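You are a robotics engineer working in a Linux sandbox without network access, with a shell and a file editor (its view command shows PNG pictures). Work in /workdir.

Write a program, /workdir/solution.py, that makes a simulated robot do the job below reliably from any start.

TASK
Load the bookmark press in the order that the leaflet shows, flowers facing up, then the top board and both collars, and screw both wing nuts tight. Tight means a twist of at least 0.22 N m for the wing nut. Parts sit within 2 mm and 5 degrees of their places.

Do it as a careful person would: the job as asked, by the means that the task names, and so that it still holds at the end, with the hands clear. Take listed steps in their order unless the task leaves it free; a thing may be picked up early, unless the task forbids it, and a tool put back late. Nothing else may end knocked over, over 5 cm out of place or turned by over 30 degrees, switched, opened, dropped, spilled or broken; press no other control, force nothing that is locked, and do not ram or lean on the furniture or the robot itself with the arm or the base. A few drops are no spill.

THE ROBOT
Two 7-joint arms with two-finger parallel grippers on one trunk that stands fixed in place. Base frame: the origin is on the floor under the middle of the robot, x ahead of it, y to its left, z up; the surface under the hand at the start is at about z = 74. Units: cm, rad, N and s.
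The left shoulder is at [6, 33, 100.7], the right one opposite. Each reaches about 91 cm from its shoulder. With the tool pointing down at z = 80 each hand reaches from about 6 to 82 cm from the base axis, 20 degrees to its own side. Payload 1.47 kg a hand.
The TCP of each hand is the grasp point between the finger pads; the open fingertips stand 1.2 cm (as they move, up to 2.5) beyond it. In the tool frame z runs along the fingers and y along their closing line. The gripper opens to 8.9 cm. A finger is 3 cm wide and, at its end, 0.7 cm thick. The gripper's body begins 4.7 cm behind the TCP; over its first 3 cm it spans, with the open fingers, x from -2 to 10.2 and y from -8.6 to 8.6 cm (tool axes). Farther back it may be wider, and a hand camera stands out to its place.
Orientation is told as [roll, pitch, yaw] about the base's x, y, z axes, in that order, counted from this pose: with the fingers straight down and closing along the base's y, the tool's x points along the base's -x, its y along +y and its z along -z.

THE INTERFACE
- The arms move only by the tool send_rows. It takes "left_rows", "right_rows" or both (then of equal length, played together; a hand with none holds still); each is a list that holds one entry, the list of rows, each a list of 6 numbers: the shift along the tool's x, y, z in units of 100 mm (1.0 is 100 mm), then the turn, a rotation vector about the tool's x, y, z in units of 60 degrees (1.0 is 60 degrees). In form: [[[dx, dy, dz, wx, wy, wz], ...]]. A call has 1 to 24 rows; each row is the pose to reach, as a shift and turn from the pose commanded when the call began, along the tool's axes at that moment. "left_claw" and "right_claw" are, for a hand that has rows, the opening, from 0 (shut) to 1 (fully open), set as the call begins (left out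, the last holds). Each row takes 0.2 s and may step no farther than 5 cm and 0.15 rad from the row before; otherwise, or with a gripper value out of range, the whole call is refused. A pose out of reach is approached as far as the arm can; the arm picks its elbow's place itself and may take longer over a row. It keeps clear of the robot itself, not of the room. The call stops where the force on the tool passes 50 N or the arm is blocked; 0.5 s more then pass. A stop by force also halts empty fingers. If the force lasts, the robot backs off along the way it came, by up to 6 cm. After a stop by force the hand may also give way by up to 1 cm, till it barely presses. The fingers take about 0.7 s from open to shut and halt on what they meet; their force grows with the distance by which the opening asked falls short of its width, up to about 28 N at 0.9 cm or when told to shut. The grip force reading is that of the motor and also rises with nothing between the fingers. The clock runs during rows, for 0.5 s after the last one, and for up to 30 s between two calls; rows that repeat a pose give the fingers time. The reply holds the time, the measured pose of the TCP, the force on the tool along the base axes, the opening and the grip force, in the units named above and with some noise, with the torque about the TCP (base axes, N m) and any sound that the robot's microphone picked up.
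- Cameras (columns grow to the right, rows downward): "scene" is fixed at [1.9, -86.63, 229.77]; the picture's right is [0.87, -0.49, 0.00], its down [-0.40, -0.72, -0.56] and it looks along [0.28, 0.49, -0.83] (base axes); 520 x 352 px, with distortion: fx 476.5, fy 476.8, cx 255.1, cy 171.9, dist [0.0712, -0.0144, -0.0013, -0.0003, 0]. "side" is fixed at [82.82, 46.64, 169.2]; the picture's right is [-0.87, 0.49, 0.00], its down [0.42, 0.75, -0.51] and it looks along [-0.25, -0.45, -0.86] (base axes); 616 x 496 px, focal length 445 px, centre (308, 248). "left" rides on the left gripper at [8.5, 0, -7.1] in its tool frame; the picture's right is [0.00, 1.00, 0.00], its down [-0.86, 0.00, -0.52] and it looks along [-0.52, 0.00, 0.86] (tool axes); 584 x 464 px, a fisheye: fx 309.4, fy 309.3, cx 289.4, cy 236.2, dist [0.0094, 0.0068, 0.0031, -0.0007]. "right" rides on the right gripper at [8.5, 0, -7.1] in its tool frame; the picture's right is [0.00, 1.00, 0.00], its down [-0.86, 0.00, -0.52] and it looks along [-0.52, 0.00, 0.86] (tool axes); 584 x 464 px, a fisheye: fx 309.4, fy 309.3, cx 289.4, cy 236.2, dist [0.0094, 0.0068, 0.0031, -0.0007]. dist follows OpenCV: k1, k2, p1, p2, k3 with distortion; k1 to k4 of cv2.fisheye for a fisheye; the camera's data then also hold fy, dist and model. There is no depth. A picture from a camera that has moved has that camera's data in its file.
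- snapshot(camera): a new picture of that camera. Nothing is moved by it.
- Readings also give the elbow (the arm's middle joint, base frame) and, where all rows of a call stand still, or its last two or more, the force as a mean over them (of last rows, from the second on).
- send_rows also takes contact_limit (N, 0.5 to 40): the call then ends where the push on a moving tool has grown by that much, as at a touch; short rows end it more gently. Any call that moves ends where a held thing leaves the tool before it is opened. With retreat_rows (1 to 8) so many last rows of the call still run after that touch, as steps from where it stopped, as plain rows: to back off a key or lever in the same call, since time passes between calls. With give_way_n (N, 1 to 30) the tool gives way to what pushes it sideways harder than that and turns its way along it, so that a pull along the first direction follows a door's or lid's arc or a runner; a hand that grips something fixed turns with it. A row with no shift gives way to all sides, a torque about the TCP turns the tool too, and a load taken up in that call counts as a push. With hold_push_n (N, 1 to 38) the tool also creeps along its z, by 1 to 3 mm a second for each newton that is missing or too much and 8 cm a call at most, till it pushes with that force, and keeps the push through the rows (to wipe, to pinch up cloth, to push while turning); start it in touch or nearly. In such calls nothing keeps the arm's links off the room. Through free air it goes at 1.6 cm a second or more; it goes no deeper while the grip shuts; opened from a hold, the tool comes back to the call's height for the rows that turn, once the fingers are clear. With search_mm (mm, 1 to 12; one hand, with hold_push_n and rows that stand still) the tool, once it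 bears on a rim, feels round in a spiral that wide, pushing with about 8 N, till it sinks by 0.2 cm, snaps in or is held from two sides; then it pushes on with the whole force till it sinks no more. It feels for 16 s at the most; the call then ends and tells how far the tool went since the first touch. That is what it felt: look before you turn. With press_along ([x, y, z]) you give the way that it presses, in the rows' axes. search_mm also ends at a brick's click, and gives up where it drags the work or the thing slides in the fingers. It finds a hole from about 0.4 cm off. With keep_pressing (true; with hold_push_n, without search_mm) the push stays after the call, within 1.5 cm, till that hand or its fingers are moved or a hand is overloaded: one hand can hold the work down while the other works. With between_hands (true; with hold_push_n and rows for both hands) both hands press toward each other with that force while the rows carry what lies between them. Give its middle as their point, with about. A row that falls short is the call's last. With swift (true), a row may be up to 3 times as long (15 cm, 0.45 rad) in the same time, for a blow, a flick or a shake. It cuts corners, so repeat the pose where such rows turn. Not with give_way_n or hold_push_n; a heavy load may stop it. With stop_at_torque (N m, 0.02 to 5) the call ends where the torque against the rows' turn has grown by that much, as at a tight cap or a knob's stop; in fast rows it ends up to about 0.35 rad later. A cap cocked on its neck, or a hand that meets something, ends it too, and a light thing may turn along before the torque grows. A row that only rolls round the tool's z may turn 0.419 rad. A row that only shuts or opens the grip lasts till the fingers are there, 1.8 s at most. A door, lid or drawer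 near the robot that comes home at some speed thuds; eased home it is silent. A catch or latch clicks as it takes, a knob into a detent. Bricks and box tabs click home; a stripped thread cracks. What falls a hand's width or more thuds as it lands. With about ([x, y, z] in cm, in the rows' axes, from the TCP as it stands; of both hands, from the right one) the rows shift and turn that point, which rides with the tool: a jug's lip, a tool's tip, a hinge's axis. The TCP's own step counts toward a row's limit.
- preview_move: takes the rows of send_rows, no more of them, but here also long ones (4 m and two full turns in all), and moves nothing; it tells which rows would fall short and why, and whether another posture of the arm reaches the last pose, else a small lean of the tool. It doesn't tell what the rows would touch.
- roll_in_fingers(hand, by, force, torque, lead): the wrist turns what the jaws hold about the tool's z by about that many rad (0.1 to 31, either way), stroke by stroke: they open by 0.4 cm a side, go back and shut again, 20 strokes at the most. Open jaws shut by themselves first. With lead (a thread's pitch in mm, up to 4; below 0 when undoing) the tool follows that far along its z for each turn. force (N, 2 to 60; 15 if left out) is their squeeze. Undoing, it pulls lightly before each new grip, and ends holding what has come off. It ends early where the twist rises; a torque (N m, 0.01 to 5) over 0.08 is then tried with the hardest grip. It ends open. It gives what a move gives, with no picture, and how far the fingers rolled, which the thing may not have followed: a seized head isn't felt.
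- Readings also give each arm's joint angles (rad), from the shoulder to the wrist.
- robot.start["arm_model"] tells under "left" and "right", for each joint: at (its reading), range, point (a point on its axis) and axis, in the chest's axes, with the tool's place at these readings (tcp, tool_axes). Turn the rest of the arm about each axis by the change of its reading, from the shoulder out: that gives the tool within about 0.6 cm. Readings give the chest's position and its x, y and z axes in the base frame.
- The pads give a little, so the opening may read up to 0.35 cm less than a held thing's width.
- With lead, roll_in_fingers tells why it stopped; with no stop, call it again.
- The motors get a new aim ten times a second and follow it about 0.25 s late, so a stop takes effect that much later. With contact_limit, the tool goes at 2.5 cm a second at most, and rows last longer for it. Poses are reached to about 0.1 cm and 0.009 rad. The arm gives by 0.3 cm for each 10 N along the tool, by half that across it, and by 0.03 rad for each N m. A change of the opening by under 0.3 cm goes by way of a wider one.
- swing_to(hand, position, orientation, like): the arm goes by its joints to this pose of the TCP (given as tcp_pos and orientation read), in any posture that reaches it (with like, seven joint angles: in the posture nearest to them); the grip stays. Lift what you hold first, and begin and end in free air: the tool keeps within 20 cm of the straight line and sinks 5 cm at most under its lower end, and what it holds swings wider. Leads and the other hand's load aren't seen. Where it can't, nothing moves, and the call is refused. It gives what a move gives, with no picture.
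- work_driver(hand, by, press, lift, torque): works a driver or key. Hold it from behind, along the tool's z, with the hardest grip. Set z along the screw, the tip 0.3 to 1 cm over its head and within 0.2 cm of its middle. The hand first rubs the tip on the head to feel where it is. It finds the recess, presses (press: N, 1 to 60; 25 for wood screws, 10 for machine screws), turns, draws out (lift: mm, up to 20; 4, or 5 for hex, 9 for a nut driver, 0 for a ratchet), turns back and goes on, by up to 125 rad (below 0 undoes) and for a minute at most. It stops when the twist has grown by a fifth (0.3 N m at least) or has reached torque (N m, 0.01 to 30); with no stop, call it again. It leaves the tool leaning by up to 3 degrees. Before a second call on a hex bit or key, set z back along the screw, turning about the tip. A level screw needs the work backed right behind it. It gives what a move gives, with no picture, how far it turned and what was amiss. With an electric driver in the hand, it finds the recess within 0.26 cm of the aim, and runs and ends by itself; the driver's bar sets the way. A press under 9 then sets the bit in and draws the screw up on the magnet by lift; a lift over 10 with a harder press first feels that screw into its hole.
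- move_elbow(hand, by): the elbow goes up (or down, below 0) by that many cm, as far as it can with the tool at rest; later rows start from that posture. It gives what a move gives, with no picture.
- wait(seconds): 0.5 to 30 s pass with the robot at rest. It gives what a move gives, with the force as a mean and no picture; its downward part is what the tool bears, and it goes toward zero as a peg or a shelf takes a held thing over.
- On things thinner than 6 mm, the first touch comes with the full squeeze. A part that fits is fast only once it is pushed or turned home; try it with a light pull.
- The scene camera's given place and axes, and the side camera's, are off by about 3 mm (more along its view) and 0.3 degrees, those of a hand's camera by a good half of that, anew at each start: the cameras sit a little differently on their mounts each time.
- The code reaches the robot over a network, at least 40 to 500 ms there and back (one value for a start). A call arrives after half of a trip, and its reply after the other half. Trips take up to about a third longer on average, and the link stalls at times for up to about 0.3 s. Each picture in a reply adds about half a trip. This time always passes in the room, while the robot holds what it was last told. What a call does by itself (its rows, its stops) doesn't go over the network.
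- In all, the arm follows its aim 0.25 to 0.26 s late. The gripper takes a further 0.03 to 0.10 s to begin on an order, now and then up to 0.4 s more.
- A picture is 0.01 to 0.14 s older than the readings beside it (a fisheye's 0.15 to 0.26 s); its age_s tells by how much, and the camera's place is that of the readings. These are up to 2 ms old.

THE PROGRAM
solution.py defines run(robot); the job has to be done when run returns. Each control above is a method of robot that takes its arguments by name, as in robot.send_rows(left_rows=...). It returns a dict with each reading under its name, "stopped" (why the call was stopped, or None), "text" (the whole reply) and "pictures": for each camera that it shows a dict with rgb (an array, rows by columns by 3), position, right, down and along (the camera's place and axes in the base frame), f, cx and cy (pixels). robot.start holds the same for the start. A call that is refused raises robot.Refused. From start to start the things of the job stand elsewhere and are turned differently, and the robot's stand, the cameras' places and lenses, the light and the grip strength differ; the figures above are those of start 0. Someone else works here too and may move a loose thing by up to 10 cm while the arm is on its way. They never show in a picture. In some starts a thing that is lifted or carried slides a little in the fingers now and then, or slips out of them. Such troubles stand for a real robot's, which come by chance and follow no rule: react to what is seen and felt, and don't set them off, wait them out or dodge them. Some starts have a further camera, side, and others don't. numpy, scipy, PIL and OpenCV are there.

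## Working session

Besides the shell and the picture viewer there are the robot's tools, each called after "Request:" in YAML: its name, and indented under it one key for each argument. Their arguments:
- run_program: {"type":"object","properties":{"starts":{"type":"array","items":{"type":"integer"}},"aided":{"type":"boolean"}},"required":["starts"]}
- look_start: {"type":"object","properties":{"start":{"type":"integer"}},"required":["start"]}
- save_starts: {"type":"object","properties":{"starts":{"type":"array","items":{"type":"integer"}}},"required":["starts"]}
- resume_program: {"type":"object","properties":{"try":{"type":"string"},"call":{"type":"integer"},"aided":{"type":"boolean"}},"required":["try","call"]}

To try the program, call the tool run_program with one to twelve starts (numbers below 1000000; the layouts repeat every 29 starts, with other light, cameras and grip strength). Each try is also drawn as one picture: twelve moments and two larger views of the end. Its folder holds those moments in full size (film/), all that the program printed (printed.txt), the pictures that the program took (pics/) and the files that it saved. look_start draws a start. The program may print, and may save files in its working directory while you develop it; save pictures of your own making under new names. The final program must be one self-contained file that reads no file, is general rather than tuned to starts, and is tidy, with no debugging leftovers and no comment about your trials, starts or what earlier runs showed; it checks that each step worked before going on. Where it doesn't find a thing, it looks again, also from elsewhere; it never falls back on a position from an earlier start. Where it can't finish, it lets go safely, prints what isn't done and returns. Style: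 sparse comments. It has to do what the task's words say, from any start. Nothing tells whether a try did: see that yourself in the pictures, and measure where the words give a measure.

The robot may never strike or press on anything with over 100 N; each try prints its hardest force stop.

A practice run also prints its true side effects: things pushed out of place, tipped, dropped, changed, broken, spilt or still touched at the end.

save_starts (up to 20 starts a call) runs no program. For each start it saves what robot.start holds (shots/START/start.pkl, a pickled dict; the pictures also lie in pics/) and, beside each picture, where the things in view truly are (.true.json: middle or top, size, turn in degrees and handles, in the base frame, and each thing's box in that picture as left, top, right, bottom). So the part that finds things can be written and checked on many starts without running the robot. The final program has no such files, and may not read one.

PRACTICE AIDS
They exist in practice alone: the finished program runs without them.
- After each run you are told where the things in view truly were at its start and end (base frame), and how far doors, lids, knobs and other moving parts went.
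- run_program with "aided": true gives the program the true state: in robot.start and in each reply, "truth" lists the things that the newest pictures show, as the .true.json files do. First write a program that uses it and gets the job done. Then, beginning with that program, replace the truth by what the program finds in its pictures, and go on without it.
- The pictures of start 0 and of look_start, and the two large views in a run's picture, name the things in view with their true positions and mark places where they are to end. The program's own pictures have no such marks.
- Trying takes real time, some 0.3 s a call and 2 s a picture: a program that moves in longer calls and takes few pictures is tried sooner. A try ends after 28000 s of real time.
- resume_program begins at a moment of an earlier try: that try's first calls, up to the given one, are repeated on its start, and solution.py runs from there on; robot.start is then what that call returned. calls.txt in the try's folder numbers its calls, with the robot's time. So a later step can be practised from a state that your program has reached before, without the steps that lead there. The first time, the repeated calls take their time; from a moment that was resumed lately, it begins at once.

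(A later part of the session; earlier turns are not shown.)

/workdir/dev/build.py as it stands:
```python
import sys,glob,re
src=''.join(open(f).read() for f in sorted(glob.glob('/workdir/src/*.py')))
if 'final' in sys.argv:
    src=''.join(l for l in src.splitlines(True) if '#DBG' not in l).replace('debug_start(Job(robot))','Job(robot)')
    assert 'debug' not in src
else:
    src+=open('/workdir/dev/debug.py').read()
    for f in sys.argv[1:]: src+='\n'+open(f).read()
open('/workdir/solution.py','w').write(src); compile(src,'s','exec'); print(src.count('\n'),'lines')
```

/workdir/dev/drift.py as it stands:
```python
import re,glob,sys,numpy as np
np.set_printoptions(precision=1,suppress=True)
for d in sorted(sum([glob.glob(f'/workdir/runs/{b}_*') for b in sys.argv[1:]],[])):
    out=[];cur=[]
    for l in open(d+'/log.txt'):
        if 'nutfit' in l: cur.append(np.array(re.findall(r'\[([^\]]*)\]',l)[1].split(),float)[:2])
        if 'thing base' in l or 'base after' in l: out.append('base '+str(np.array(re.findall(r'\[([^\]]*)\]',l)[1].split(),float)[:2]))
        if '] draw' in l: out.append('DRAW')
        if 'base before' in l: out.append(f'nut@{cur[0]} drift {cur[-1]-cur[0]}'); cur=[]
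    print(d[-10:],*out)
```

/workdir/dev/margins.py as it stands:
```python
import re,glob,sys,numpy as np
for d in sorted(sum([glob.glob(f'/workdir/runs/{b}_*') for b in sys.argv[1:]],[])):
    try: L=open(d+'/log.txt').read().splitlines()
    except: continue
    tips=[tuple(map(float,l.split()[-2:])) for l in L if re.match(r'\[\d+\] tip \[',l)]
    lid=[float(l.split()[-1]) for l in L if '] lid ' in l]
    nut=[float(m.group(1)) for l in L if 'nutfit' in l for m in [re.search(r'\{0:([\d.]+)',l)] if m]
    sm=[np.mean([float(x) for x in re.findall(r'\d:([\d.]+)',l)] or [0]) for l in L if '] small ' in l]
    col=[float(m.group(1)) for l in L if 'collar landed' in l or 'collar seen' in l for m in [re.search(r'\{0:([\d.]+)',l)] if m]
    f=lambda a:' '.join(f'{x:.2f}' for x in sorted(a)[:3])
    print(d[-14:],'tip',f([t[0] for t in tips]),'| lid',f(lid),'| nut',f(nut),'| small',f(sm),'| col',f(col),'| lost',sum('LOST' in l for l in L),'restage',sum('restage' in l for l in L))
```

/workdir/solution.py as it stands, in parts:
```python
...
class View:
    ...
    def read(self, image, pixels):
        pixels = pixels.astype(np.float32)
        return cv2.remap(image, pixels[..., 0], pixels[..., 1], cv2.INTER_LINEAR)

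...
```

Request:
run_program:
  starts: [10044,10074,10045,520,521,522,523,524,525,526,527,528]

```text
start 10044: the program ran to its end; ended at 1049 s after 507 calls; force stops 0; side effects: none; picture: runs/038_start10044/film.png
truly, at the start (base frame, cm): press base middle [55.2, 10.4, 77.6], turned -173.0 degrees; felt pad middle [60.4, 33.4, 75.4], turned -90.0 degrees; pink blotter middle [50.7, -24.0, 75.3], turned -85.0 degrees; corrugated card middle [44.0, 33.4, 75.4], turned -90.0 degrees; white blotter middle [52.2, 33.4, 75.3], turned -90.0 degrees; corrugated card middle [58.8, -23.3, 75.4], turned -85.0 degrees; blue blotter middle [42.5, -24.8, 75.3], turned -85.0 degrees; felt pad middle [67.0, -22.5, 75.4], turned -85.0 degrees; top board middle [79.7, 39.4, 74.6], turned 133.0 degrees; brass collar middle [43.7, -5.6, 74.5], turned 5.0 degrees; brass collar middle [34.8, 6.1, 74.5], turned 121.0 degrees; wing nut middle [52.4, 18.7, 75.0], turned -4.0 degrees; wing nut middle [59.4, -7.3, 75.0], turned 176.0 degrees; layer rest middle [56.3, 33.4, 74.6], turned -90.0 degrees; layer rest middle [54.8, -23.6, 74.6], turned -85.0 degrees
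truly, at the end (base frame, cm): press base middle [54.8, 10.8, 77.6], turned -175.0 degrees; felt pad middle [54.8, 10.8, 78.0], turned -174.0 degrees; pink blotter middle [54.8, 10.7, 76.2], turned -175.0 degrees; corrugated card middle [54.9, 10.8, 77.3], turned -175.0 degrees; white blotter middle [54.7, 10.7, 76.9], turned -175.0 degrees; corrugated card middle [54.7, 10.8, 76.6], turned -175.0 degrees; blue blotter middle [54.7, 10.8, 77.6], turned -175.0 degrees; felt pad middle [54.8, 10.7, 75.8], turned -175.0 degrees; top board middle [54.9, 10.8, 78.9], turned -175.0 degrees; brass collar middle [46.1, 9.9, 80.0], turned 19.0 degrees; brass collar middle [63.6, 11.6, 80.0], turned 135.0 degrees; wing nut middle [63.5, 11.6, 81.5], turned -17.0 degrees; wing nut middle [46.0, 9.9, 81.5], turned 169.0 degrees; layer rest middle [56.3, 33.4, 74.6], turned -90.0 degrees; layer rest middle [54.8, -23.6, 74.6], turned -85.0 degrees

start 10074: the program ran to its end; ended at 1026 s after 568 calls; force stops 0; side effects: none; picture: runs/038_start10074/film.png
truly, at the start (base frame, cm): press base middle [48.3, -18.9, 77.6], turned -8.0 degrees; felt pad middle [72.2, 21.9, 75.4], turned -89.0 degrees; pink blotter middle [58.5, -39.5, 75.3], turned -75.0 degrees; corrugated card middle [55.8, 21.6, 75.4], turned -89.0 degrees; white blotter middle [64.0, 21.7, 75.3], turned -89.0 degrees; corrugated card middle [66.4, -37.4, 75.4], turned -75.0 degrees; blue blotter middle [50.6, -41.5, 75.3], turned -75.0 degrees; felt pad middle [74.4, -35.3, 75.4], turned -75.0 degrees; top board middle [82.1, 30.2, 75.6], turned -94.0 degrees; brass collar middle [53.1, 7.8, 74.5], turned -74.0 degrees; brass collar middle [64.0, -12.8, 74.5], turned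 33.0 degrees; wing nut middle [62.6, -7.5, 75.0], turned 121.0 degrees; wing nut middle [75.1, -5.8, 75.0], turned -163.0 degrees; layer rest middle [68.1, 21.8, 74.6], turned -89.0 degrees; layer rest middle [62.5, -38.4, 74.6], turned -75.0 degrees
truly, at the end (base frame, cm): press base middle [48.3, -19.5, 77.6], turned -9.0 degrees; felt pad middle [48.3, -19.5, 78.0], turned -9.0 degrees; pink blotter middle [48.4, -19.5, 76.2], turned -9.0 degrees; corrugated card middle [48.3, -19.5, 77.3], turned -9.0 degrees; white blotter middle [48.4, -19.5, 76.9], turned -9.0 degrees; corrugated card middle [48.4, -19.5, 76.6], turned -9.0 degrees; blue blotter middle [48.2, -19.5, 77.6], turned -9.0 degrees; felt pad middle [48.4, -19.5, 75.8], turned -9.0 degrees; top board middle [48.3, -19.6, 78.9], turned -9.0 degrees; brass collar middle [39.7, -18.2, 80.0], turned -102.0 degrees; brass collar middle [56.9, -20.9, 80.0], turned -23.0 degrees; wing nut middle [39.6, -18.2, 81.5], turned -137.0 degrees; wing nut middle [57.0, -20.9, 81.5], turned -155.0 degrees

start 10045: the program ran to its end; ended at 1361 s after 677 calls; force stops 0; side effects: none; picture: runs/038_start10045/film.png
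truly, at the start (base frame, cm): press base middle [48.3, -18.9, 77.6], turned -8.0 degrees; felt pad middle [72.2, 21.9, 75.4], turned -89.0 degrees; pink blotter middle [58.5, -39.5, 75.3], turned -75.0 degrees; corrugated card middle [55.8, 21.6, 75.4], turned -89.0 degrees; white blotter middle [64.0, 21.7, 75.3], turned -89.0 degrees; corrugated card middle [66.4, -37.4, 75.4], turned -75.0 degrees; blue blotter middle [50.6, -41.5, 75.3], turned -75.0 degrees; felt pad middle [74.4, -35.3, 75.4], turned -75.0 degrees; top board middle [82.1, 30.2, 75.6], turned -94.0 degrees; brass collar middle [53.1, 7.8, 74.5], turned -74.0 degrees; brass collar middle [64.0, -12.8, 74.5], turned 33.0 degrees; wing nut middle [62.6, -7.5, 75.0], turned 121.0 degrees; wing nut middle [75.1, -5.8, 75.0], turned -163.0 degrees; layer rest middle [62.5, -38.4, 74.6], turned -75.0 degrees
truly, at the end (base frame, cm): press base middle [48.3, -19.1, 77.6], turned -8.0 degrees; felt pad middle [48.4, -19.1, 78.0], turned -8.0 degrees; pink blotter middle [48.3, -19.0, 76.2], turned -7.0 degrees; corrugated card middle [48.3, -19.2, 77.3], turned -8.0 degrees; white blotter middle [48.4, -19.1, 76.9], turned -7.0 degrees; corrugated card middle [48.4, -19.1, 76.6], turned -8.0 degrees; blue blotter middle [48.3, -19.1, 77.6], turned -8.0 degrees; felt pad middle [48.2, -19.1, 75.8], turned -7.0 degrees; top board middle [48.2, -19.1, 78.9], turned 172.0 degrees; brass collar middle [39.7, -18.0, 80.0], turned -89.0 degrees; brass collar middle [57.0, -20.3, 80.0], turned -12.0 degrees; wing nut middle [39.6, -17.9, 81.5], turned -134.0 degrees; wing nut middle [57.0, -20.2, 81.5], turned 30.0 degrees

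start 520: the program ran to its end; ended at 1179 s after 567 calls; force stops 0; side effects: none; picture: runs/038_start520/film.png
truly, at the start (base frame, cm): press base middle [60.5, 1.3, 77.6], turned 83.0 degrees; felt pad middle [58.6, 33.2, 75.4], turned -85.0 degrees; pink blotter middle [46.1, -29.1, 75.3], turned -106.0 degrees; corrugated card middle [42.3, 31.6, 75.4], turned -85.0 degrees; white blotter middle [50.5, 32.4, 75.3], turned -85.0 degrees; corrugated card middle [53.9, -31.4, 75.4], turned -106.0 degrees; blue blotter middle [38.2, -26.8, 75.3], turned -106.0 degrees; felt pad middle [61.8, -33.6, 75.4], turned -106.0 degrees; top board middle [66.8, 34.0, 75.8], turned -85.0 degrees; brass collar middle [39.1, -7.2, 74.5], turned 129.0 degrees; brass collar middle [55.7, 18.9, 74.5], turned 167.0 degrees; wing nut middle [47.2, 0.5, 75.0], turned 141.0 degrees; wing nut middle [73.0, -10.3, 75.0], turned 173.0 degrees; layer rest middle [50.0, -30.2, 74.6], turned -106.0 degrees; layer rest middle [54.6, 32.8, 74.6], turned -85.0 degrees
truly, at the end (base frame, cm): press base middle [60.6, 1.3, 77.6], turned 82.0 degrees; felt pad middle [60.7, 1.3, 78.0], turned -98.0 degrees; pink blotter middle [60.7, 1.3, 76.2], turned -98.0 degrees; corrugated card middle [60.7, 1.4, 77.3], turned -98.0 degrees; white blotter middle [60.7, 1.4, 76.9], turned -98.0 degrees; corrugated card middle [60.5, 1.2, 76.6], turned -98.0 degrees; blue blotter middle [60.7, 1.4, 77.6], turned -98.0 degrees; felt pad middle [60.7, 1.2, 75.8], turned -98.0 degrees; top board middle [60.6, 1.2, 78.9], turned -98.0 degrees; brass collar middle [61.8, 9.9, 80.0], turned 149.0 degrees; brass collar middle [59.5, -7.4, 80.0], turned 138.0 degrees;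 wing nut middle [61.8, 10.0, 81.5], turned 167.0 degrees; wing nut middle [59.4, -7.4, 81.5], turned -166.0 degrees; layer rest middle [50.0, -30.2, 74.6], turned -106.0 degrees; layer rest middle [54.6, 32.8, 74.6], turned -85.0 degrees

start 521: the program ran to its end; ended at 1166 s after 631 calls; force stops 0; side effects: none; picture: runs/038_start521/film.png
truly, at the start (base frame, cm): press base middle [61.3, 3.3, 77.6], turned -71.0 degrees; felt pad middle [63.9, 32.4, 75.4], turned -76.0 degrees; pink blotter middle [58.1, -29.9, 75.3], turned -87.0 degrees; corrugated card middle [48.0, 28.4, 75.4], turned -76.0 degrees; white blotter middle [55.9, 30.4, 75.3], turned -76.0 degrees; corrugated card middle [66.3, -29.5, 75.4], turned -87.0 degrees; blue blotter middle [49.9, -30.3, 75.3], turned -87.0 degrees; felt pad middle [74.5, -29.1, 75.4], turned -87.0 degrees; top board middle [83.1, 36.6, 74.6], turned 112.0 degrees; brass collar middle [42.8, 2.5, 74.5], turned 173.0 degrees; brass collar middle [50.2, -6.2, 74.5], turned -80.0 degrees; wing nut middle [78.1, -14.7, 75.0], turned 126.0 degrees; wing nut middle [47.9, -0.4, 75.0], turned -118.0 degrees; layer rest middle [62.2, -29.7, 74.6], turned -87.0 degrees; layer rest middle [59.9, 31.4, 74.6], turned -76.0 degrees
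truly, at the end (base frame, cm): press base middle [60.8, 1.4, 77.6], turned -69.0 degrees; felt pad middle [60.9, 1.4, 78.0], turned -69.0 degrees; pink blotter middle [60.8, 1.4, 76.2], turned -69.0 degrees; corrugated card middle [60.8, 1.5, 77.3], turned -69.0 degrees; white blotter middle [60.9, 1.4, 76.9], turned -69.0 degrees; corrugated card middle [60.8, 1.5, 76.6], turned -69.0 degrees; blue blotter middle [60.9, 1.5, 77.6], turned -69.0 degrees; felt pad middle [60.8, 1.4, 75.8], turned -69.0 degrees; top board middle [60.8, 1.4, 78.9], turned 111.0 degrees; brass collar middle [64.0, -6.7, 80.0], turned -174.0 degrees; brass collar middle [57.6, 9.6, 80.0], turned -54.0 degrees; wing nut middle [64.0, -6.8, 81.5], turned -154.0 degrees; wing nut middle [57.6, 9.6, 81.5], turned -17.0 degrees

start 522: the program ran to its end; ended at 1182 s after 628 calls; force stops 0; side effects: none; picture: runs/038_start522/film.png
truly, at the start (base frame, cm): press base middle [45.9, 0.6, 77.6], turned -161.0 degrees; felt pad middle [66.6, 26.7, 75.4], turned -99.0 degrees; pink blotter middle [51.1, -30.3, 75.3], turned -81.0 degrees; corrugated card middle [50.4, 29.4, 75.4], turned -99.0 degrees; white blotter middle [58.5, 28.1, 75.3], turned -99.0 degrees; corrugated card middle [59.2, -29.0, 75.4], turned -81.0 degrees; blue blotter middle [43.0, -31.6, 75.3], turned -81.0 degrees; felt pad middle [67.3, -27.6, 75.4], turned -81.0 degrees; top board middle [74.7, 25.4, 75.8], turned -99.0 degrees; brass collar middle [88.3, 27.1, 74.5], turned -155.0 degrees; brass collar middle [60.9, -2.5, 74.5], turned 4.0 degrees; wing nut middle [77.2, 3.5, 75.0], turned 58.0 degrees; wing nut middle [71.4, 8.8, 75.0], turned -34.0 degrees; layer rest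 middle [62.5, 27.4, 74.6], turned -99.0 degrees; layer rest middle [55.1, -29.6, 74.6], turned -81.0 degrees
truly, at the end (base frame, cm): press base middle [45.8, 0.9, 77.6], turned -164.0 degrees; felt pad middle [45.9, 0.9, 78.0], turned -164.0 degrees; pink blotter middle [45.7, 0.9, 76.2], turned -164.0 degrees; corrugated card middle [45.8, 0.8, 77.3], turned -164.0 degrees; white blotter middle [45.8, 0.8, 76.9], turned -164.0 degrees; corrugated card middle [45.8, 0.8, 76.6], turned 16.0 degrees; blue blotter middle [45.7, 0.8, 77.6], turned 16.0 degrees; felt pad middle [45.9, 0.9, 75.8], turned 16.0 degrees; top board middle [45.8, 0.8, 78.9], turned -164.0 degrees; brass collar middle [54.2, 3.2, 80.0], turned 169.0 degrees; brass collar middle [37.3, -1.6, 80.0], turned -18.0 degrees; wing nut middle [54.2, 3.3, 81.5], turned -22.0 degrees; wing nut middle [37.3, -1.5, 81.5], turned -42.0 degrees; layer rest middle [55.1, -29.6, 74.6], turned -81.0 degrees

start 523: the program ran to its end; ended at 1220 s after 590 calls; force stops 0; side effects: none; picture: runs/038_start523/film.png
truly, at the start (base frame, cm): press base middle [62.5, 11.7, 77.6], turned 9.0 degrees; felt pad middle [58.8, 36.0, 75.4], turned -82.0 degrees; pink blotter middle [51.0, -22.0, 75.3], turned -91.0 degrees; corrugated card middle [42.6, 33.7, 75.4], turned -82.0 degrees; white blotter middle [50.7, 34.9, 75.3], turned -82.0 degrees; corrugated card middle [59.2, -22.1, 75.4], turned -91.0 degrees; blue blotter middle [42.8, -21.9, 75.3], turned -91.0 degrees; felt pad middle [67.4, -22.2, 75.4], turned -91.0 degrees; top board middle [70.3, 43.9, 75.8], turned 61.0 degrees; brass collar middle [39.8, -5.0, 74.5], turned -176.0 degrees; brass collar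 middle [43.6, 7.7, 74.5], turned -95.0 degrees; wing nut middle [39.3, 4.2, 75.0], turned 97.0 degrees; wing nut middle [63.2, -0.8, 75.0], turned -119.0 degrees; layer rest middle [54.8, 35.4, 74.6], turned -82.0 degrees; layer rest middle [55.1, -22.0, 74.6], turned -91.0 degrees
truly, at the end (base frame, cm): press base middle [62.8, 12.2, 77.6], turned 3.0 degrees; felt pad middle [62.8, 12.2, 78.0], turned 3.0 degrees; pink blotter middle [62.9, 12.2, 76.2], turned -177.0 degrees; corrugated card middle [62.7, 12.2, 76.6], turned 3.0 degrees; white blotter middle [62.8, 12.2, 76.9], turned 4.0 degrees; corrugated card middle [62.8, 12.1, 77.3], turned -177.0 degrees; blue blotter middle [62.7, 12.2, 77.6], turned -177.0 degrees; felt pad middle [62.8, 12.1, 75.8], turned -177.0 degrees; top board middle [62.8, 12.2, 78.9], turned 3.0 degrees; brass collar middle [54.0, 11.6, 80.0], turned -155.0 degrees; brass collar middle [71.6, 12.7, 80.0], turned -88.0 degrees; wing nut middle [54.0, 11.6, 81.5], turned 172.0 degrees; wing nut middle [71.5, 12.7, 81.5], turned 1.0 degrees; layer rest middle [54.8, 35.4, 74.6], turned -82.0 degrees

start 524: the program ran to its end; ended at 1094 s after 589 calls; force stops 0; side effects: none; picture: runs/038_start524/film.png
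truly, at the start (base frame, cm): press base middle [64.1, -2.7, 77.6], turned -107.0 degrees; felt pad middle [64.8, 24.2, 75.4], turned -87.0 degrees; pink blotter middle [59.8, -31.7, 75.3], turned -82.0 degrees; corrugated card middle [48.5, 23.4, 75.4], turned -87.0 degrees; white blotter middle [56.6, 23.8, 75.3], turned -87.0 degrees; corrugated card middle [67.9, -30.5, 75.4], turned -82.0 degrees; blue blotter middle [51.7, -32.8, 75.3], turned -82.0 degrees; felt pad middle [76.0, -29.4, 75.4], turned -82.0 degrees; top board middle [73.0, 24.7, 75.8], turned -87.0 degrees; brass collar middle [48.8, 7.0, 74.5], turned 128.0 degrees; brass collar middle [48.2, -12.3, 74.5], turned -104.0 degrees; wing nut middle [79.9, -8.2, 75.0], turned 11.0 degrees; wing nut middle [46.5, -1.9, 75.0], turned 33.0 degrees; layer rest middle [60.7, 24.0, 74.6], turned -87.0 degrees; layer rest middle [63.9, -31.1, 74.6], turned -82.0 degrees
truly, at the end (base frame, cm): press base middle [64.3, -2.4, 77.6], turned -112.0 degrees; felt pad middle [64.4, -2.4, 78.0], turned -112.0 degrees; pink blotter middle [64.3, -2.4, 76.2], turned 68.0 degrees; corrugated card middle [64.2, -2.3, 77.3], turned -112.0 degrees; white blotter middle [64.3, -2.4, 76.9], turned -112.0 degrees; corrugated card middle [64.3, -2.4, 76.6], turned 69.0 degrees; blue blotter middle [64.3, -2.4, 77.6], turned 68.0 degrees; felt pad middle [64.3, -2.4, 75.8], turned 68.0 degrees; top board middle [64.2, -2.4, 78.9], turned -112.0 degrees; brass collar middle [67.5, 5.7, 80.0], turned 130.0 degrees; brass collar middle [61.0, -10.6, 80.0], turned -98.0 degrees; wing nut middle [61.0, -10.6, 81.5], turned 23.0 degrees; wing nut middle [67.5, 5.8, 81.5], turned -15.0 degrees

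start 525: the program ran to its end; ended at 1055 s after 511 calls; force stops 0; side effects: none; picture: runs/038_start525/film.png
truly, at the start (base frame, cm): press base middle [37.5, 16.4, 77.6], turned 162.0 degrees; felt pad middle [55.2, 38.7, 75.4], turned -111.0 degrees; pink blotter middle [48.1, -10.5, 75.3], turned -80.0 degrees; corrugated card middle [39.8, 44.6, 75.4], turned -111.0 degrees; white blotter middle [47.5, 41.7, 75.3], turned -111.0 degrees; corrugated card middle [56.2, -9.2, 75.4], turned -80.0 degrees; blue blotter middle [40.1, -11.9, 75.3], turned -80.0 degrees; felt pad middle [64.3, -7.8, 75.4], turned -80.0 degrees; top board middle [62.8, 35.8, 75.8], turned -111.0 degrees; brass collar middle [65.1, 13.4, 74.5], turned 87.0 degrees; brass collar middle [62.1, 9.3, 74.5], turned -58.0 degrees; wing nut middle [70.1, 10.8, 75.0], turned 47.0 degrees; wing nut middle [72.4, -5.4, 75.0], turned 82.0 degrees; layer rest middle [51.3, 40.2, 74.6], turned -111.0 degrees; layer rest middle [52.2, -9.8, 74.6], turned -80.0 degrees
truly, at the end (base frame, cm): press base middle [37.3, 16.7, 77.6], turned 159.0 degrees; felt pad middle [37.4, 16.8, 78.0], turned 159.0 degrees; pink blotter middle [37.4, 16.8, 76.2], turned 159.0 degrees; corrugated card middle [37.4, 16.8, 77.3], turned 159.0 degrees; white blotter middle [37.3, 16.8, 76.9], turned 159.0 degrees; corrugated card middle [37.4, 16.8, 76.6], turned 159.0 degrees; blue blotter middle [37.4, 16.8, 77.6], turned -20.0 degrees; felt pad middle [37.4, 16.7, 75.8], turned 159.0 degrees; top board middle [37.4, 16.8, 78.9], turned 159.0 degrees; brass collar middle [45.6, 13.7, 80.0], turned 74.0 degrees; brass collar middle [29.2, 19.8, 80.0], turned -56.0 degrees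; wing nut middle [29.1, 19.8, 81.5], turned -16.0 degrees; wing nut middle [45.6, 13.7, 81.5], turned 161.0 degrees; layer rest middle [51.3, 40.2, 74.6], turned -111.0 degrees

start 526: the program ran to its end; ended at 1028 s after 543 calls; force stops 0; side effects: none; picture: runs/038_start526/film.png
truly, at the start (base frame, cm): press base middle [45.7, 11.3, 77.6], turned 179.0 degrees; felt pad middle [59.4, 37.1, 75.4], turned -90.0 degrees; pink blotter middle [46.3, -20.9, 75.3], turned -104.0 degrees; corrugated card middle [43.0, 37.0, 75.4], turned -90.0 degrees; white blotter middle [51.2, 37.1, 75.3], turned -90.0 degrees; corrugated card middle [54.3, -22.9, 75.4], turned -104.0 degrees; blue blotter middle [38.4, -18.9, 75.3], turned -104.0 degrees; felt pad middle [62.3, -24.9, 75.4], turned -104.0 degrees; top board middle [67.6, 37.1, 75.8], turned -90.0 degrees; brass collar middle [77.8, 27.6, 74.5], turned 76.0 degrees; brass collar middle [62.3, 2.7, 74.5], turned 87.0 degrees; wing nut middle [75.6, 8.6, 75.0], turned -165.0 degrees; wing nut middle [71.5, 2.9, 75.0], turned 103.0 degrees; layer rest middle [50.3, -21.9, 74.6], turned -104.0 degrees; layer rest middle [55.3, 37.1, 74.6], turned -90.0 degrees
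truly, at the end (base frame, cm): press base middle [45.4, 11.6, 77.6], turned 176.0 degrees; felt pad middle [45.4, 11.6, 78.0], turned 175.0 degrees; pink blotter middle [45.3, 11.5, 76.2], turned 176.0 degrees; corrugated card middle [45.4, 11.5, 77.3], turned 176.0 degrees; white blotter middle [45.3, 11.5, 76.9], turned 176.0 degrees; corrugated card middle [45.4, 11.5, 76.6], turned 175.0 degrees; blue blotter middle [45.5, 11.5, 77.6], turned 176.0 degrees; felt pad middle [45.4, 11.5, 75.8], turned 176.0 degrees; top board middle [45.4, 11.4, 78.9], turned 176.0 degrees; brass collar middle [54.1, 10.8, 80.0], turned 46.0 degrees; brass collar middle [36.7, 12.2, 80.0], turned 74.0 degrees; wing nut middle [54.2, 10.9, 81.5], turned 165.0 degrees; wing nut middle [36.6, 12.2, 81.5], turned 159.0 degrees; layer rest middle [55.3, 37.1, 74.6], turned -90.0 degrees; layer rest middle [50.3, -21.9, 74.6], turned -104.0 degrees

start 527: the program ran to its end; ended at 1179 s after 561 calls; force stops 0; side effects: none; picture: runs/038_start527/film.png
truly, at the start (base frame, cm): press base middle [45.4, -8.1, 77.6], turned -67.0 degrees; felt pad middle [65.4, 17.4, 75.4], turned -94.0 degrees; pink blotter middle [58.5, -39.2, 75.3], turned -96.0 degrees; corrugated card middle [49.1, 18.6, 75.4], turned -94.0 degrees; white blotter middle [57.2, 18.0, 75.3], turned -94.0 degrees; corrugated card middle [66.6, -40.1, 75.4], turned -96.0 degrees; blue blotter middle [50.3, -38.3, 75.3], turned -96.0 degrees; felt pad middle [74.8, -41.0, 75.4], turned -96.0 degrees; top board middle [88.1, 21.3, 74.6], turned 29.0 degrees; brass collar middle [67.6, -17.2, 74.5], turned 20.0 degrees; brass collar middle [60.2, -11.6, 74.5], turned -163.0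 degrees; wing nut middle [73.2, -8.6, 75.0], turned 6.0 degrees; wing nut middle [78.6, -25.3, 75.0], turned -154.0 degrees; layer rest middle [62.5, -39.7, 74.6], turned -96.0 degrees; layer rest middle [61.3, 17.7, 74.6], turned -94.0 degrees
truly, at the end (base frame, cm): press base middle [45.5, -8.4, 77.6], turned -68.0 degrees; felt pad middle [45.6, -8.3, 78.0], turned -69.0 degrees; pink blotter middle [45.5, -8.4, 76.2], turned 112.0 degrees; corrugated card middle [45.6, -8.3, 76.6], turned -68.0 degrees; white blotter middle [45.5, -8.5, 76.9], turned -69.0 degrees; corrugated card middle [45.6, -8.4, 77.3], turned 112.0 degrees; blue blotter middle [45.6, -8.4, 77.6], turned 112.0 degrees; felt pad middle [45.5, -8.4, 75.8], turned 112.0 degrees; top board middle [45.7, -8.4, 78.9], turned 112.0 degrees; brass collar middle [48.8, -16.5, 80.0], turned 24.0 degrees; brass collar middle [42.3, -0.2, 80.0], turned -156.0 degrees; wing nut middle [48.7, -16.6, 81.5], turned 29.0 degrees; wing nut middle [42.2, -0.2, 81.5], turned -123.0 degrees

start 528: the program ran to its end; ended at 1049 s after 578 calls; force stops 0; side effects: none; picture: runs/038_start528/film.png
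truly, at the start (base frame, cm): press base middle [37.9, 9.0, 77.6], turned 33.0 degrees; felt pad middle [55.6, 37.1, 75.4], turned -72.0 degrees; pink blotter middle [54.5, -24.8, 75.3], turned -76.0 degrees; corrugated card middle [40.0, 31.9, 75.4], turned -72.0 degrees; white blotter middle [47.8, 34.5, 75.3], turned -72.0 degrees; corrugated card middle [62.5, -22.8, 75.4], turned -76.0 degrees; blue blotter middle [46.6, -26.8, 75.3], turned -76.0 degrees; felt pad middle [70.4, -20.9, 75.4], turned -76.0 degrees; top board middle [81.9, 42.8, 74.6], turned -76.0 degrees; brass collar middle [66.0, 19.6, 74.5], turned -19.0 degrees; brass collar middle [69.9, 2.9, 74.5], turned 56.0 degrees; wing nut middle [66.0, 7.9, 75.0], turned 40.0 degrees; wing nut middle [71.6, -3.5, 75.0], turned 148.0 degrees; layer rest middle [51.7, 35.8, 74.6], turned -72.0 degrees; layer rest middle [58.5, -23.8, 74.6], turned -76.0 degrees
truly, at the end (base frame, cm): press base middle [37.7, 8.9, 77.6], turned 29.0 degrees; felt pad middle [37.6, 8.9, 78.0], turned 29.0 degrees; pink blotter middle [37.8, 8.9, 76.2], turned 29.0 degrees; corrugated card middle [37.8, 8.9, 77.3], turned 29.0 degrees; white blotter middle [37.6, 8.9, 76.9], turned 28.0 degrees; corrugated card middle [37.7, 8.9, 76.6], turned 28.0 degrees; blue blotter middle [37.7, 8.9, 77.6], turned 29.0 degrees; felt pad middle [37.7, 9.0, 75.8], turned 28.0 degrees; top board middle [37.7, 8.9, 78.9], turned 28.0 degrees; brass collar middle [30.0, 4.6, 80.0], turned -59.0 degrees; brass collar middle [45.4, 13.2, 80.0], turned 58.0 degrees; wing nut middle [30.0, 4.7, 81.5], turned -43.0 degrees; wing nut middle [45.4, 13.1, 81.5], turned -120.0 degrees; layer rest middle [51.7, 35.8, 74.6], turned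 -72.0 degrees
```

```bash
cd /workdir; cat runs/038_*/printed.txt; python dev/margins.py 038; python dev/drift.py 038; for d in runs/038_*; do echo -n "${d: -8} "; grep "TIGHT\|base before" $d/log.txt | grep -B2 "base before" | grep TIGHT | awk '{printf "%s:%s ", $3, $4}'; grep "trim" $d/log.txt | tail -1; done; grep -v " mv \|TIGHT\|STROKE\|nutfit\|\] tip \|\] lid\|studs\|\] small\|held\|seen\|trim\|thing" runs/038_start521/log.txt | cut -c1-150
```

```text
038_start10044 tip 0.21 0.23 0.23 | lid 0.55 0.56 0.85 | nut 0.95 0.97 0.97 | small 0.91 0.92 0.93 | col 0.97 0.97 1.00 | lost 1 restage 0
038_start10045 tip 0.02 0.38 0.39 | lid 0.48 0.51 0.73 | nut 0.82 0.85 0.85 | small 0.56 0.86 0.86 | col 0.91 0.94 1.00 | lost 6 restage 4
038_start10074 tip 0.65 0.66 0.67 | lid 0.60 0.61 0.79 | nut 0.82 0.88 0.88 | small 0.85 0.89 0.91 | col 0.91 0.94 1.00 | lost 1 restage 4
s/038_start520 tip 0.01 0.31 0.40 | lid 0.17 0.53 0.58 | nut 0.90 0.90 0.90 | small 0.71 0.93 0.95 | col 0.97 1.00 1.00 | lost 0 restage 1
s/038_start521 tip -0.00 0.00 0.57 | lid 0.31 0.59 0.67 | nut 0.85 0.85 0.88 | small 0.56 0.68 0.80 | col 0.91 1.00 1.00 | lost 1 restage 4
s/038_start522 tip 0.24 0.28 0.29 | lid 0.59 0.68 0.68 | nut 0.90 0.93 0.95 | small 0.68 0.86 0.88 | col 0.91 0.97 1.00 | lost 2 restage 4
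s/038_start523 tip 0.00 0.00 0.00 | lid 0.36 0.50 0.58 | nut 0.88 0.93 0.95 | small 0.55 0.84 0.84 | col 0.94 0.97 1.00 | lost 1 restage 3
s/038_start524 tip 0.22 0.25 0.29 | lid 0.22 0.72 0.80 | nut 0.82 0.88 0.88 | small 0.79 0.86 0.89 | col 0.88 1.00 1.00 | lost 3 restage 2
s/038_start525 tip 0.28 0.36 0.40 | lid 0.50 0.51 0.78 | nut 0.90 0.93 0.93 | small 0.79 0.83 0.86 | col 0.88 0.94 1.00 | lost 0 restage 1
s/038_start526 tip 0.38 0.42 0.43 | lid 0.49 0.51 0.77 | nut 0.82 0.88 0.88 | small 0.77 0.84 0.87 | col 0.84 0.91 1.00 | lost 0 restage 3
s/038_start527 tip 0.39 0.59 0.65 | lid 0.48 0.54 0.75 | nut 0.85 0.90 0.93 | small 0.68 0.83 0.90 | col 0.88 0.91 1.00 | lost 1 restage 2
s/038_start528 tip 0.30 0.32 0.33 | lid 0.25 0.52 0.71 | nut 0.80 0.80 0.80 | small 0.78 0.86 0.88 | col 0.94 0.97 1.00 | lost 2 restage 2
start10044 base [55.1 10.4] nut@[46.3  9.2] drift [-0.3 -0.4] base [54.7 10.1] nut@[63.4 11.1] drift [0.1 0.4] base [54.7 10.7]
start10045 base [ 48.4 -18.9] nut@[ 39.7 -18. ] drift [ 0.3 -0.2] base [ 48.8 -19.3] nut@[ 57.5 -20.9] drift [-0.3  0.6] base [ 48.4 -19. ]
start10074 base [ 48.3 -19. ] nut@[ 39.7 -18.1] drift [-0.1 -0.4] base [ 48.2 -19.5] nut@[ 56.9 -21. ] drift [0.1 0.1] base [ 48.3 -19.7]
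8_start520 base [60.6  1.4] nut@[61.6 10. ] drift [ 0.1 -0.1] base [60.7  1.2] nut@[59.4 -7.4] drift [-0.1 -0.1] base [60.6  1.4]
8_start521 base [61.3  3.2] nut@[58.2 11.3] drift [-0.1 -0.5] base [61.1  2.6] nut@[64.  -5.8] drift [ 0.  -1.1] base [60.7  1.4]
8_start522 base [45.9  0.6] nut@[37.5 -2.3] drift [-0.3  0. ] base [45.7  0.5] nut@[54.   3.1] drift [0.2 0.2] base [45.7  0.8]
8_start523 base [62.5 11.8] nut@[53.8 10.5] drift [0.  0.3] base [62.7 11.9] nut@[71.4 12.7] drift [0.1 0.1] base [62.8 12.2]
8_start524 base [64.1 -2.6] nut@[66.8  5.8] drift [-0.1  0. ] base [64.  -2.4] nut@[ 61.2 -10.7] drift [-0.4  0. ] base [64.2 -2.3]
8_start525 base [37.5 16.4] nut@[29.1 19.3] drift [0.  0.2] base [37.5 16.6] nut@[45.8 13.7] drift [-0.1 -0. ] base [37.3 16.8]
8_start526 base [45.6 11.4] nut@[36.7 11.4] drift [-0.   0.3] base [45.5 11.4] nut@[54.2 11.1] drift [-0.1 -0.2] base [45.4 11.6]
8_start527 base [45.4 -8. ] nut@[ 48.8 -16.1] drift [ 0.4 -0. ] base [45.8 -8. ] nut@[42.5  0.2] drift [-0.3 -0.3] base [45.6 -8.4]
8_start528 base [37.8  9. ] nut@[30.5  4.2] drift [-0.2  0.1] base [37.9  9. ] nut@[45.5 13.5] drift [-0.2 -0.3] base [37.6  8.9]
art10044 17:0.310 18:0.410 21:0.410 22:0.390 [468] trim [0.119 0.027 0.005]
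art10045 18:0.360 19:0.430 19:0.360 20:0.420 [642] trim [-0.027 -0.069  0.004]
art10074 18:0.370 19:0.400 19:0.330 20:0.390 [533] trim [0.125 0.026 0.005]
start520 20:0.370 21:0.400 21:0.320 22:0.450 [528] trim [-0.007  0.009  0.002]
start521 21:0.350 22:0.490 21:0.380 22:0.450 [587] trim [0.177 0.091 0.003]
start522 20:0.400 21:0.430 20:0.330 21:0.400 [590] trim [0.019 0.014 0.004]
start523 20:0.350 21:0.480 18:0.350 19:0.410 [553] trim [-0.093 -0.014  0.005]
start524 20:0.360 21:0.390 19:0.360 20:0.420 [554] trim [-0.058  0.088  0.001]
start525 19:0.390 20:0.350 19:0.420 20:0.410 [476] trim [0.002 0.019 0.005]
start526 20:0.350 21:0.430 21:0.370 22:0.470 [504] trim [0.009 0.042 0.006]
start527 19:0.340 20:0.410 20:0.350 21:0.400 [524] trim [ 0.07  -0.022  0.004]
start528 19:0.390 20:0.420 19:0.320 20:0.450 [543] trim [0.036 0.049 0.003]
[31] leaflet [84.5  1.5 74. ] fix [array([ 0.075,  0.047, -0.433, -0.002,  0.002,  0.002]), array([ 0.004,  0.108,  0.395, -0.002, -0.   , -0.001])]
[31] fetch felt [ 74.416 -29.276  75.195] right True cost 0.000 skew 0.000 [0.    0.    1.885]
[47] DONE felt
[47] fetch pink [ 58.029 -30.     75.202] right True cost 0.000 skew 0.000 [0.    0.    1.885]
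[63] DONE pink
[63] fetch card [ 66.229 -29.638  75.204] right True cost 0.000 skew 0.000 [0.    0.    1.885]
[79] DONE card
[79] fetch white [55.862 30.297 75.209] left True cost 0.000 skew 0.000 [-0.    -0.     1.885]
[90] LOST white [59.256 12.988 83.669]
[96] fallen [62.349 15.336 75.211] 0.209 0.996 ['white', 'white', 'white']
[96] fallen [47.849 28.352 75.204] 0.000 0.715 ['card', 'card', 'card']
[96] fallen [61.209  3.196 76.712] 0.052 0.705 ['card', 'card', 'card']
[96] searched white [('white', array([62.349, 15.336, 75.211]), 0.21, 1.0)]
[96] fetch white [62.349 15.336 75.211] left True cost 1.060 skew 0.000 [ 2.254 -0.     2.138]
[121] DONE white
[121] fetch card [47.893 28.309 75.208] left True cost 0.000 skew 0.000 [-0.    -0.     1.885]
[137] DONE card
[137] fetch blue [ 49.834 -30.365  75.211] right True cost 0.000 skew 0.000 [0.    0.    1.885]
[154] DONE blue
[154] fetch felt [63.795 32.303 75.195] left True cost 0.000 skew 0.000 [-0.    -0.     1.885]
[168] caught -1.272 [ 0.002 -0.017 -0.005] [ 0.    -0.001 -0.   ]
[177] DONE felt
[177] fetch board [83.056 36.482 74.006] left False cost 3.350 skew 0.200 [0.155 0.031 2.887]
[189] restage [71.767 34.295 75.202]
[197] fetch board [71.767 34.295 75.202] left True cost 0.000 skew 0.000 [-0.    -0.     2.435]
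[202] fetch board [71.814 34.238 75.232] left True cost 0.000 skew 0.000 [-0.    -0.     2.435]
[221] DONE board
[221] fetch collar [50.221 -6.336 74.   ] left True cost 0.000 skew 0.000 [0.    0.    2.672]
[235] touch collar [-0.036  0.053 -1.9  ]
[240] DONE collar
[240] fetch collar [42.72   2.437 74.   ] left True cost 0.000 skew 0.000 [0.    0.    2.672]
[254] touch collar [-0.059 -0.094 -1.868]
[259] DONE collar
[259] fetch nut [47.874 -0.494 74.   ] left True cost 0.000 skew 0.000 [-0.    -0.     2.727]
[273] touch nut [-0.103 -0.076  0.118]
[274] wriggled [-0.183 -0.016  0.078]
[275] nut sunk [-0.203 -0.096  0.098]
[283] touch nut [ 0.059 -0.066  0.109]
[284] wriggled [-0.101  0.014 -0.111]
[285] nut sunk [-0.071 -0.006 -0.191]
[418] base before [61.031  2.574 73.997] 109.616
[420] base after [61.133  2.649 73.996] 109.616
[420] DONE nut
[420] fetch nut [ 77.995 -14.78   74.   ] right False cost 1.400 skew 0.000 [ 0.045 -0.     3.088]
[429] restage [ 71. -15.  74.]
[434] fetch nut [ 71. -15.  74.] right True cost 0.000 skew 0.000 [-0.    -0.     2.727]
[447] restage [ 68. -12.  74.]
[453] fetch nut [ 68. -12.  74.] right True cost 0.000 skew 0.000 [0.    0.    2.727]
[467] restage [ 68. -12.  74.]
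[472] fetch nut [ 68. -12.  74.] right True cost 0.000 skew 0.000 [-0.    -0.     2.727]
[487] touch nut [-0.002  0.009 -0.189]
[488] nut sunk [-0.042  0.059 -0.269]
[621] base before [61.091  1.398 73.994] 109.616
[628] base after [60.727  1.375 73.999] 111.119
[628] DONE nut
```

```bash
cd /workdir && python dev/build.py final && cp solution.py dev/final_v11.py && awk 'length>120' solution.py | head; grep -n -i "debug\|DBG\|open(\|pickle\|truth\|imwrite" solution.py; grep -n "#" solution.py; sed -n 1,75p solution.py; python - <<'E'
import ast,re
s=open('/workdir/solution.py').read(); t=ast.parse(s)
names=[n.name for n in ast.walk(t) if isinstance(n,(ast.FunctionDef,ast.ClassDef))]+[x.id for n in t.body if isinstance(n,ast.Assign) for tg in n.targets for x in ast.walk(tg) if isinstance(x,ast.Name)]
print('unused:',[n for n in names if len(re.findall(r'\b'+n+r'\b',s))<2 and not n.startswith('__')])
import importlib.util; sp=importlib.util.spec_from_file_location('s','/workdir/solution.py'); m=importlib.util.module_from_spec(sp); sp.loader.exec_module(m); print(m.run)
E
tail -12 solution.py; grep -n "def collar_landed" -A16 solution.py
```

```text
1944 lines
166:# ---------------------------------------------------------------- seeing
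327:# How far a part may be off its guessed pose, along and about its own axes.
636:# A wing's outline, and the pitch and roll of a nut that stands, lies on its side or rests on its wings.
750:# ---------------------------------------------------------------- moving
753:GIVE, SPLAY = 0.05, 0.027  # cm per N of downward push: up, and away from the shoulder
1032:# ---------------------------------------------------------------- the job
1045:    # ---- the table and what is on it
1238:    # ---- getting about
1280:    # ---- choosing a grip
1340:    # ---- taking and putting down
1503:        if thing.pose.tilt > 0.3:  # down a slope the fingertips would only slip
1612:    # ---- the press
1689:    # ---- plates
1742:    # ---- collars and nuts
1847:                # A hand that turns off the nut's middle walks the press along; the trim makes up for that.
1896:    # ---- all of it
"""Loads the bookmark press and screws its wing nuts tight. Units: cm, rad, N."""
import contextlib
import functools
import itertools

import cv2
import numpy as np
from scipy.spatial.transform import Rotation

TABLE, TABLE_HUES = 74.0, (-0.33, -0.72)
ORDER = ("felt", "pink", "card", "white", "card", "blue", "felt", "board")
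PLAIN = ("card", "felt", "glare")
SIZE = {
    "base": (23.0, 5.8, 1.6), "board": (20.6, 5.2, 1.2), "felt": (20.6, 5.2, 0.5),
    "card": (20.6, 5.2, 0.4), "pink": (20.6, 5.2, 0.3), "white": (20.6, 5.2, 0.3),
    "blue": (20.6, 5.2, 0.3), "collar": (2.0, 2.0, 1.0), "nut": (3.8, 1.5, 2.1),
    "toppled collar": (1.0, 2.0, 1.95), "toppled nut": (2.8, 3.6, 1.5), "rest": (13.2, 33.0, 1.2),
}
STUD_X, STUD_R, STUD_TOP, TIP_R, HOLE_R = 8.8, 0.3, 7.3, 0.225, 0.425
TIP_Z = TABLE + STUD_TOP
HUB_R, HUB_TOP, LEAD_IN, PITCH = 0.735, 0.88, 0.25, 0.1
RAIL_TOP, RAIL_X, SLOTS = 1.2, 6.2, (-12.3, -4.1, 4.1, 12.3)
FULL_OPENING = 8.86
TIGHT = 0.36
UP = np.array([0.0, 0.0, 1.0])


class Trouble(Exception):
    """A step that could not be done."""


class Lost(Exception):
    """A part is not where it should be; the argument is where it was last known."""


class Unreached(Exception):
    """An arm did not get to a pose that was thought to be within its reach."""


def vec(*values):
    return np.array(values, float)


def norm(v):
    return np.linalg.norm(v, axis=-1)


def rot(*v):
    return Rotation.from_rotvec(v).as_matrix()


def rotvec(R):
    return Rotation.from_matrix(R).as_rotvec()


def rot_onto(a, b):
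    """The least rotation that takes the unit vector a to b."""
    axis = np.cross(a, b)
    return rot(*axis / (norm(axis) + 1e-12) * np.arctan2(norm(axis), a @ b))


def wrap(angle, period=2 * np.pi):
    return (angle + period / 2) % period - period / 2


def heading(angle):
    return vec(np.cos(angle), np.sin(angle), 0)


def grid(*axes):
    return np.stack(np.meshgrid(*axes, indexing="ij"), -1).reshape(-1, len(axes)).astype(float)


def either_way(*sizes):
    return [0.0] + [sign * size for size in sizes for sign in (1, -1)]
unused: []
<function run at 0x7f17b28480e0>


def run(robot):
    job = Job(robot)
    try:
        job.survey()
        while job.steps:
            job.install(job.steps[0])
            job.steps.pop(0)
    except (Trouble, Lost, Unreached, robot.Refused) as trouble:
        print(f"Not done: {', '.join(job.steps)} ({trouble})")
    job.withdraw()
1806:    def collar_landed(self, arm, end):
1807-        """Whether a collar is now seen round the stud."""
1808-        arm.go(arm.aim.raised_to(TIP_Z + 4.1))
1809-        from_aside = arm.look()
1810-        for turn in either_way(1.2):
1811-            from_above = self.look_at_stud(arm, end, turn)
1812-            if self.sight_tip(from_above, end):
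1813-                seat = self.base.pose * Pose([end * STUD_X, 0, self.top - TABLE])
1814-                if shows_collar(from_above, seat) or shows_collar(from_aside, seat):
1815-                    self.on_stud[end].append("collar")
1816-                    return True
1817-            self.locate_press(arm)
1818-        return False
1819-
1820-    def fit_nut(self, arm):
1821-        """Starts the held nut on a stud, where it has caught when half a turn draws it down, and screws it tight."""
1822-        end = self.free_stud(arm)
```

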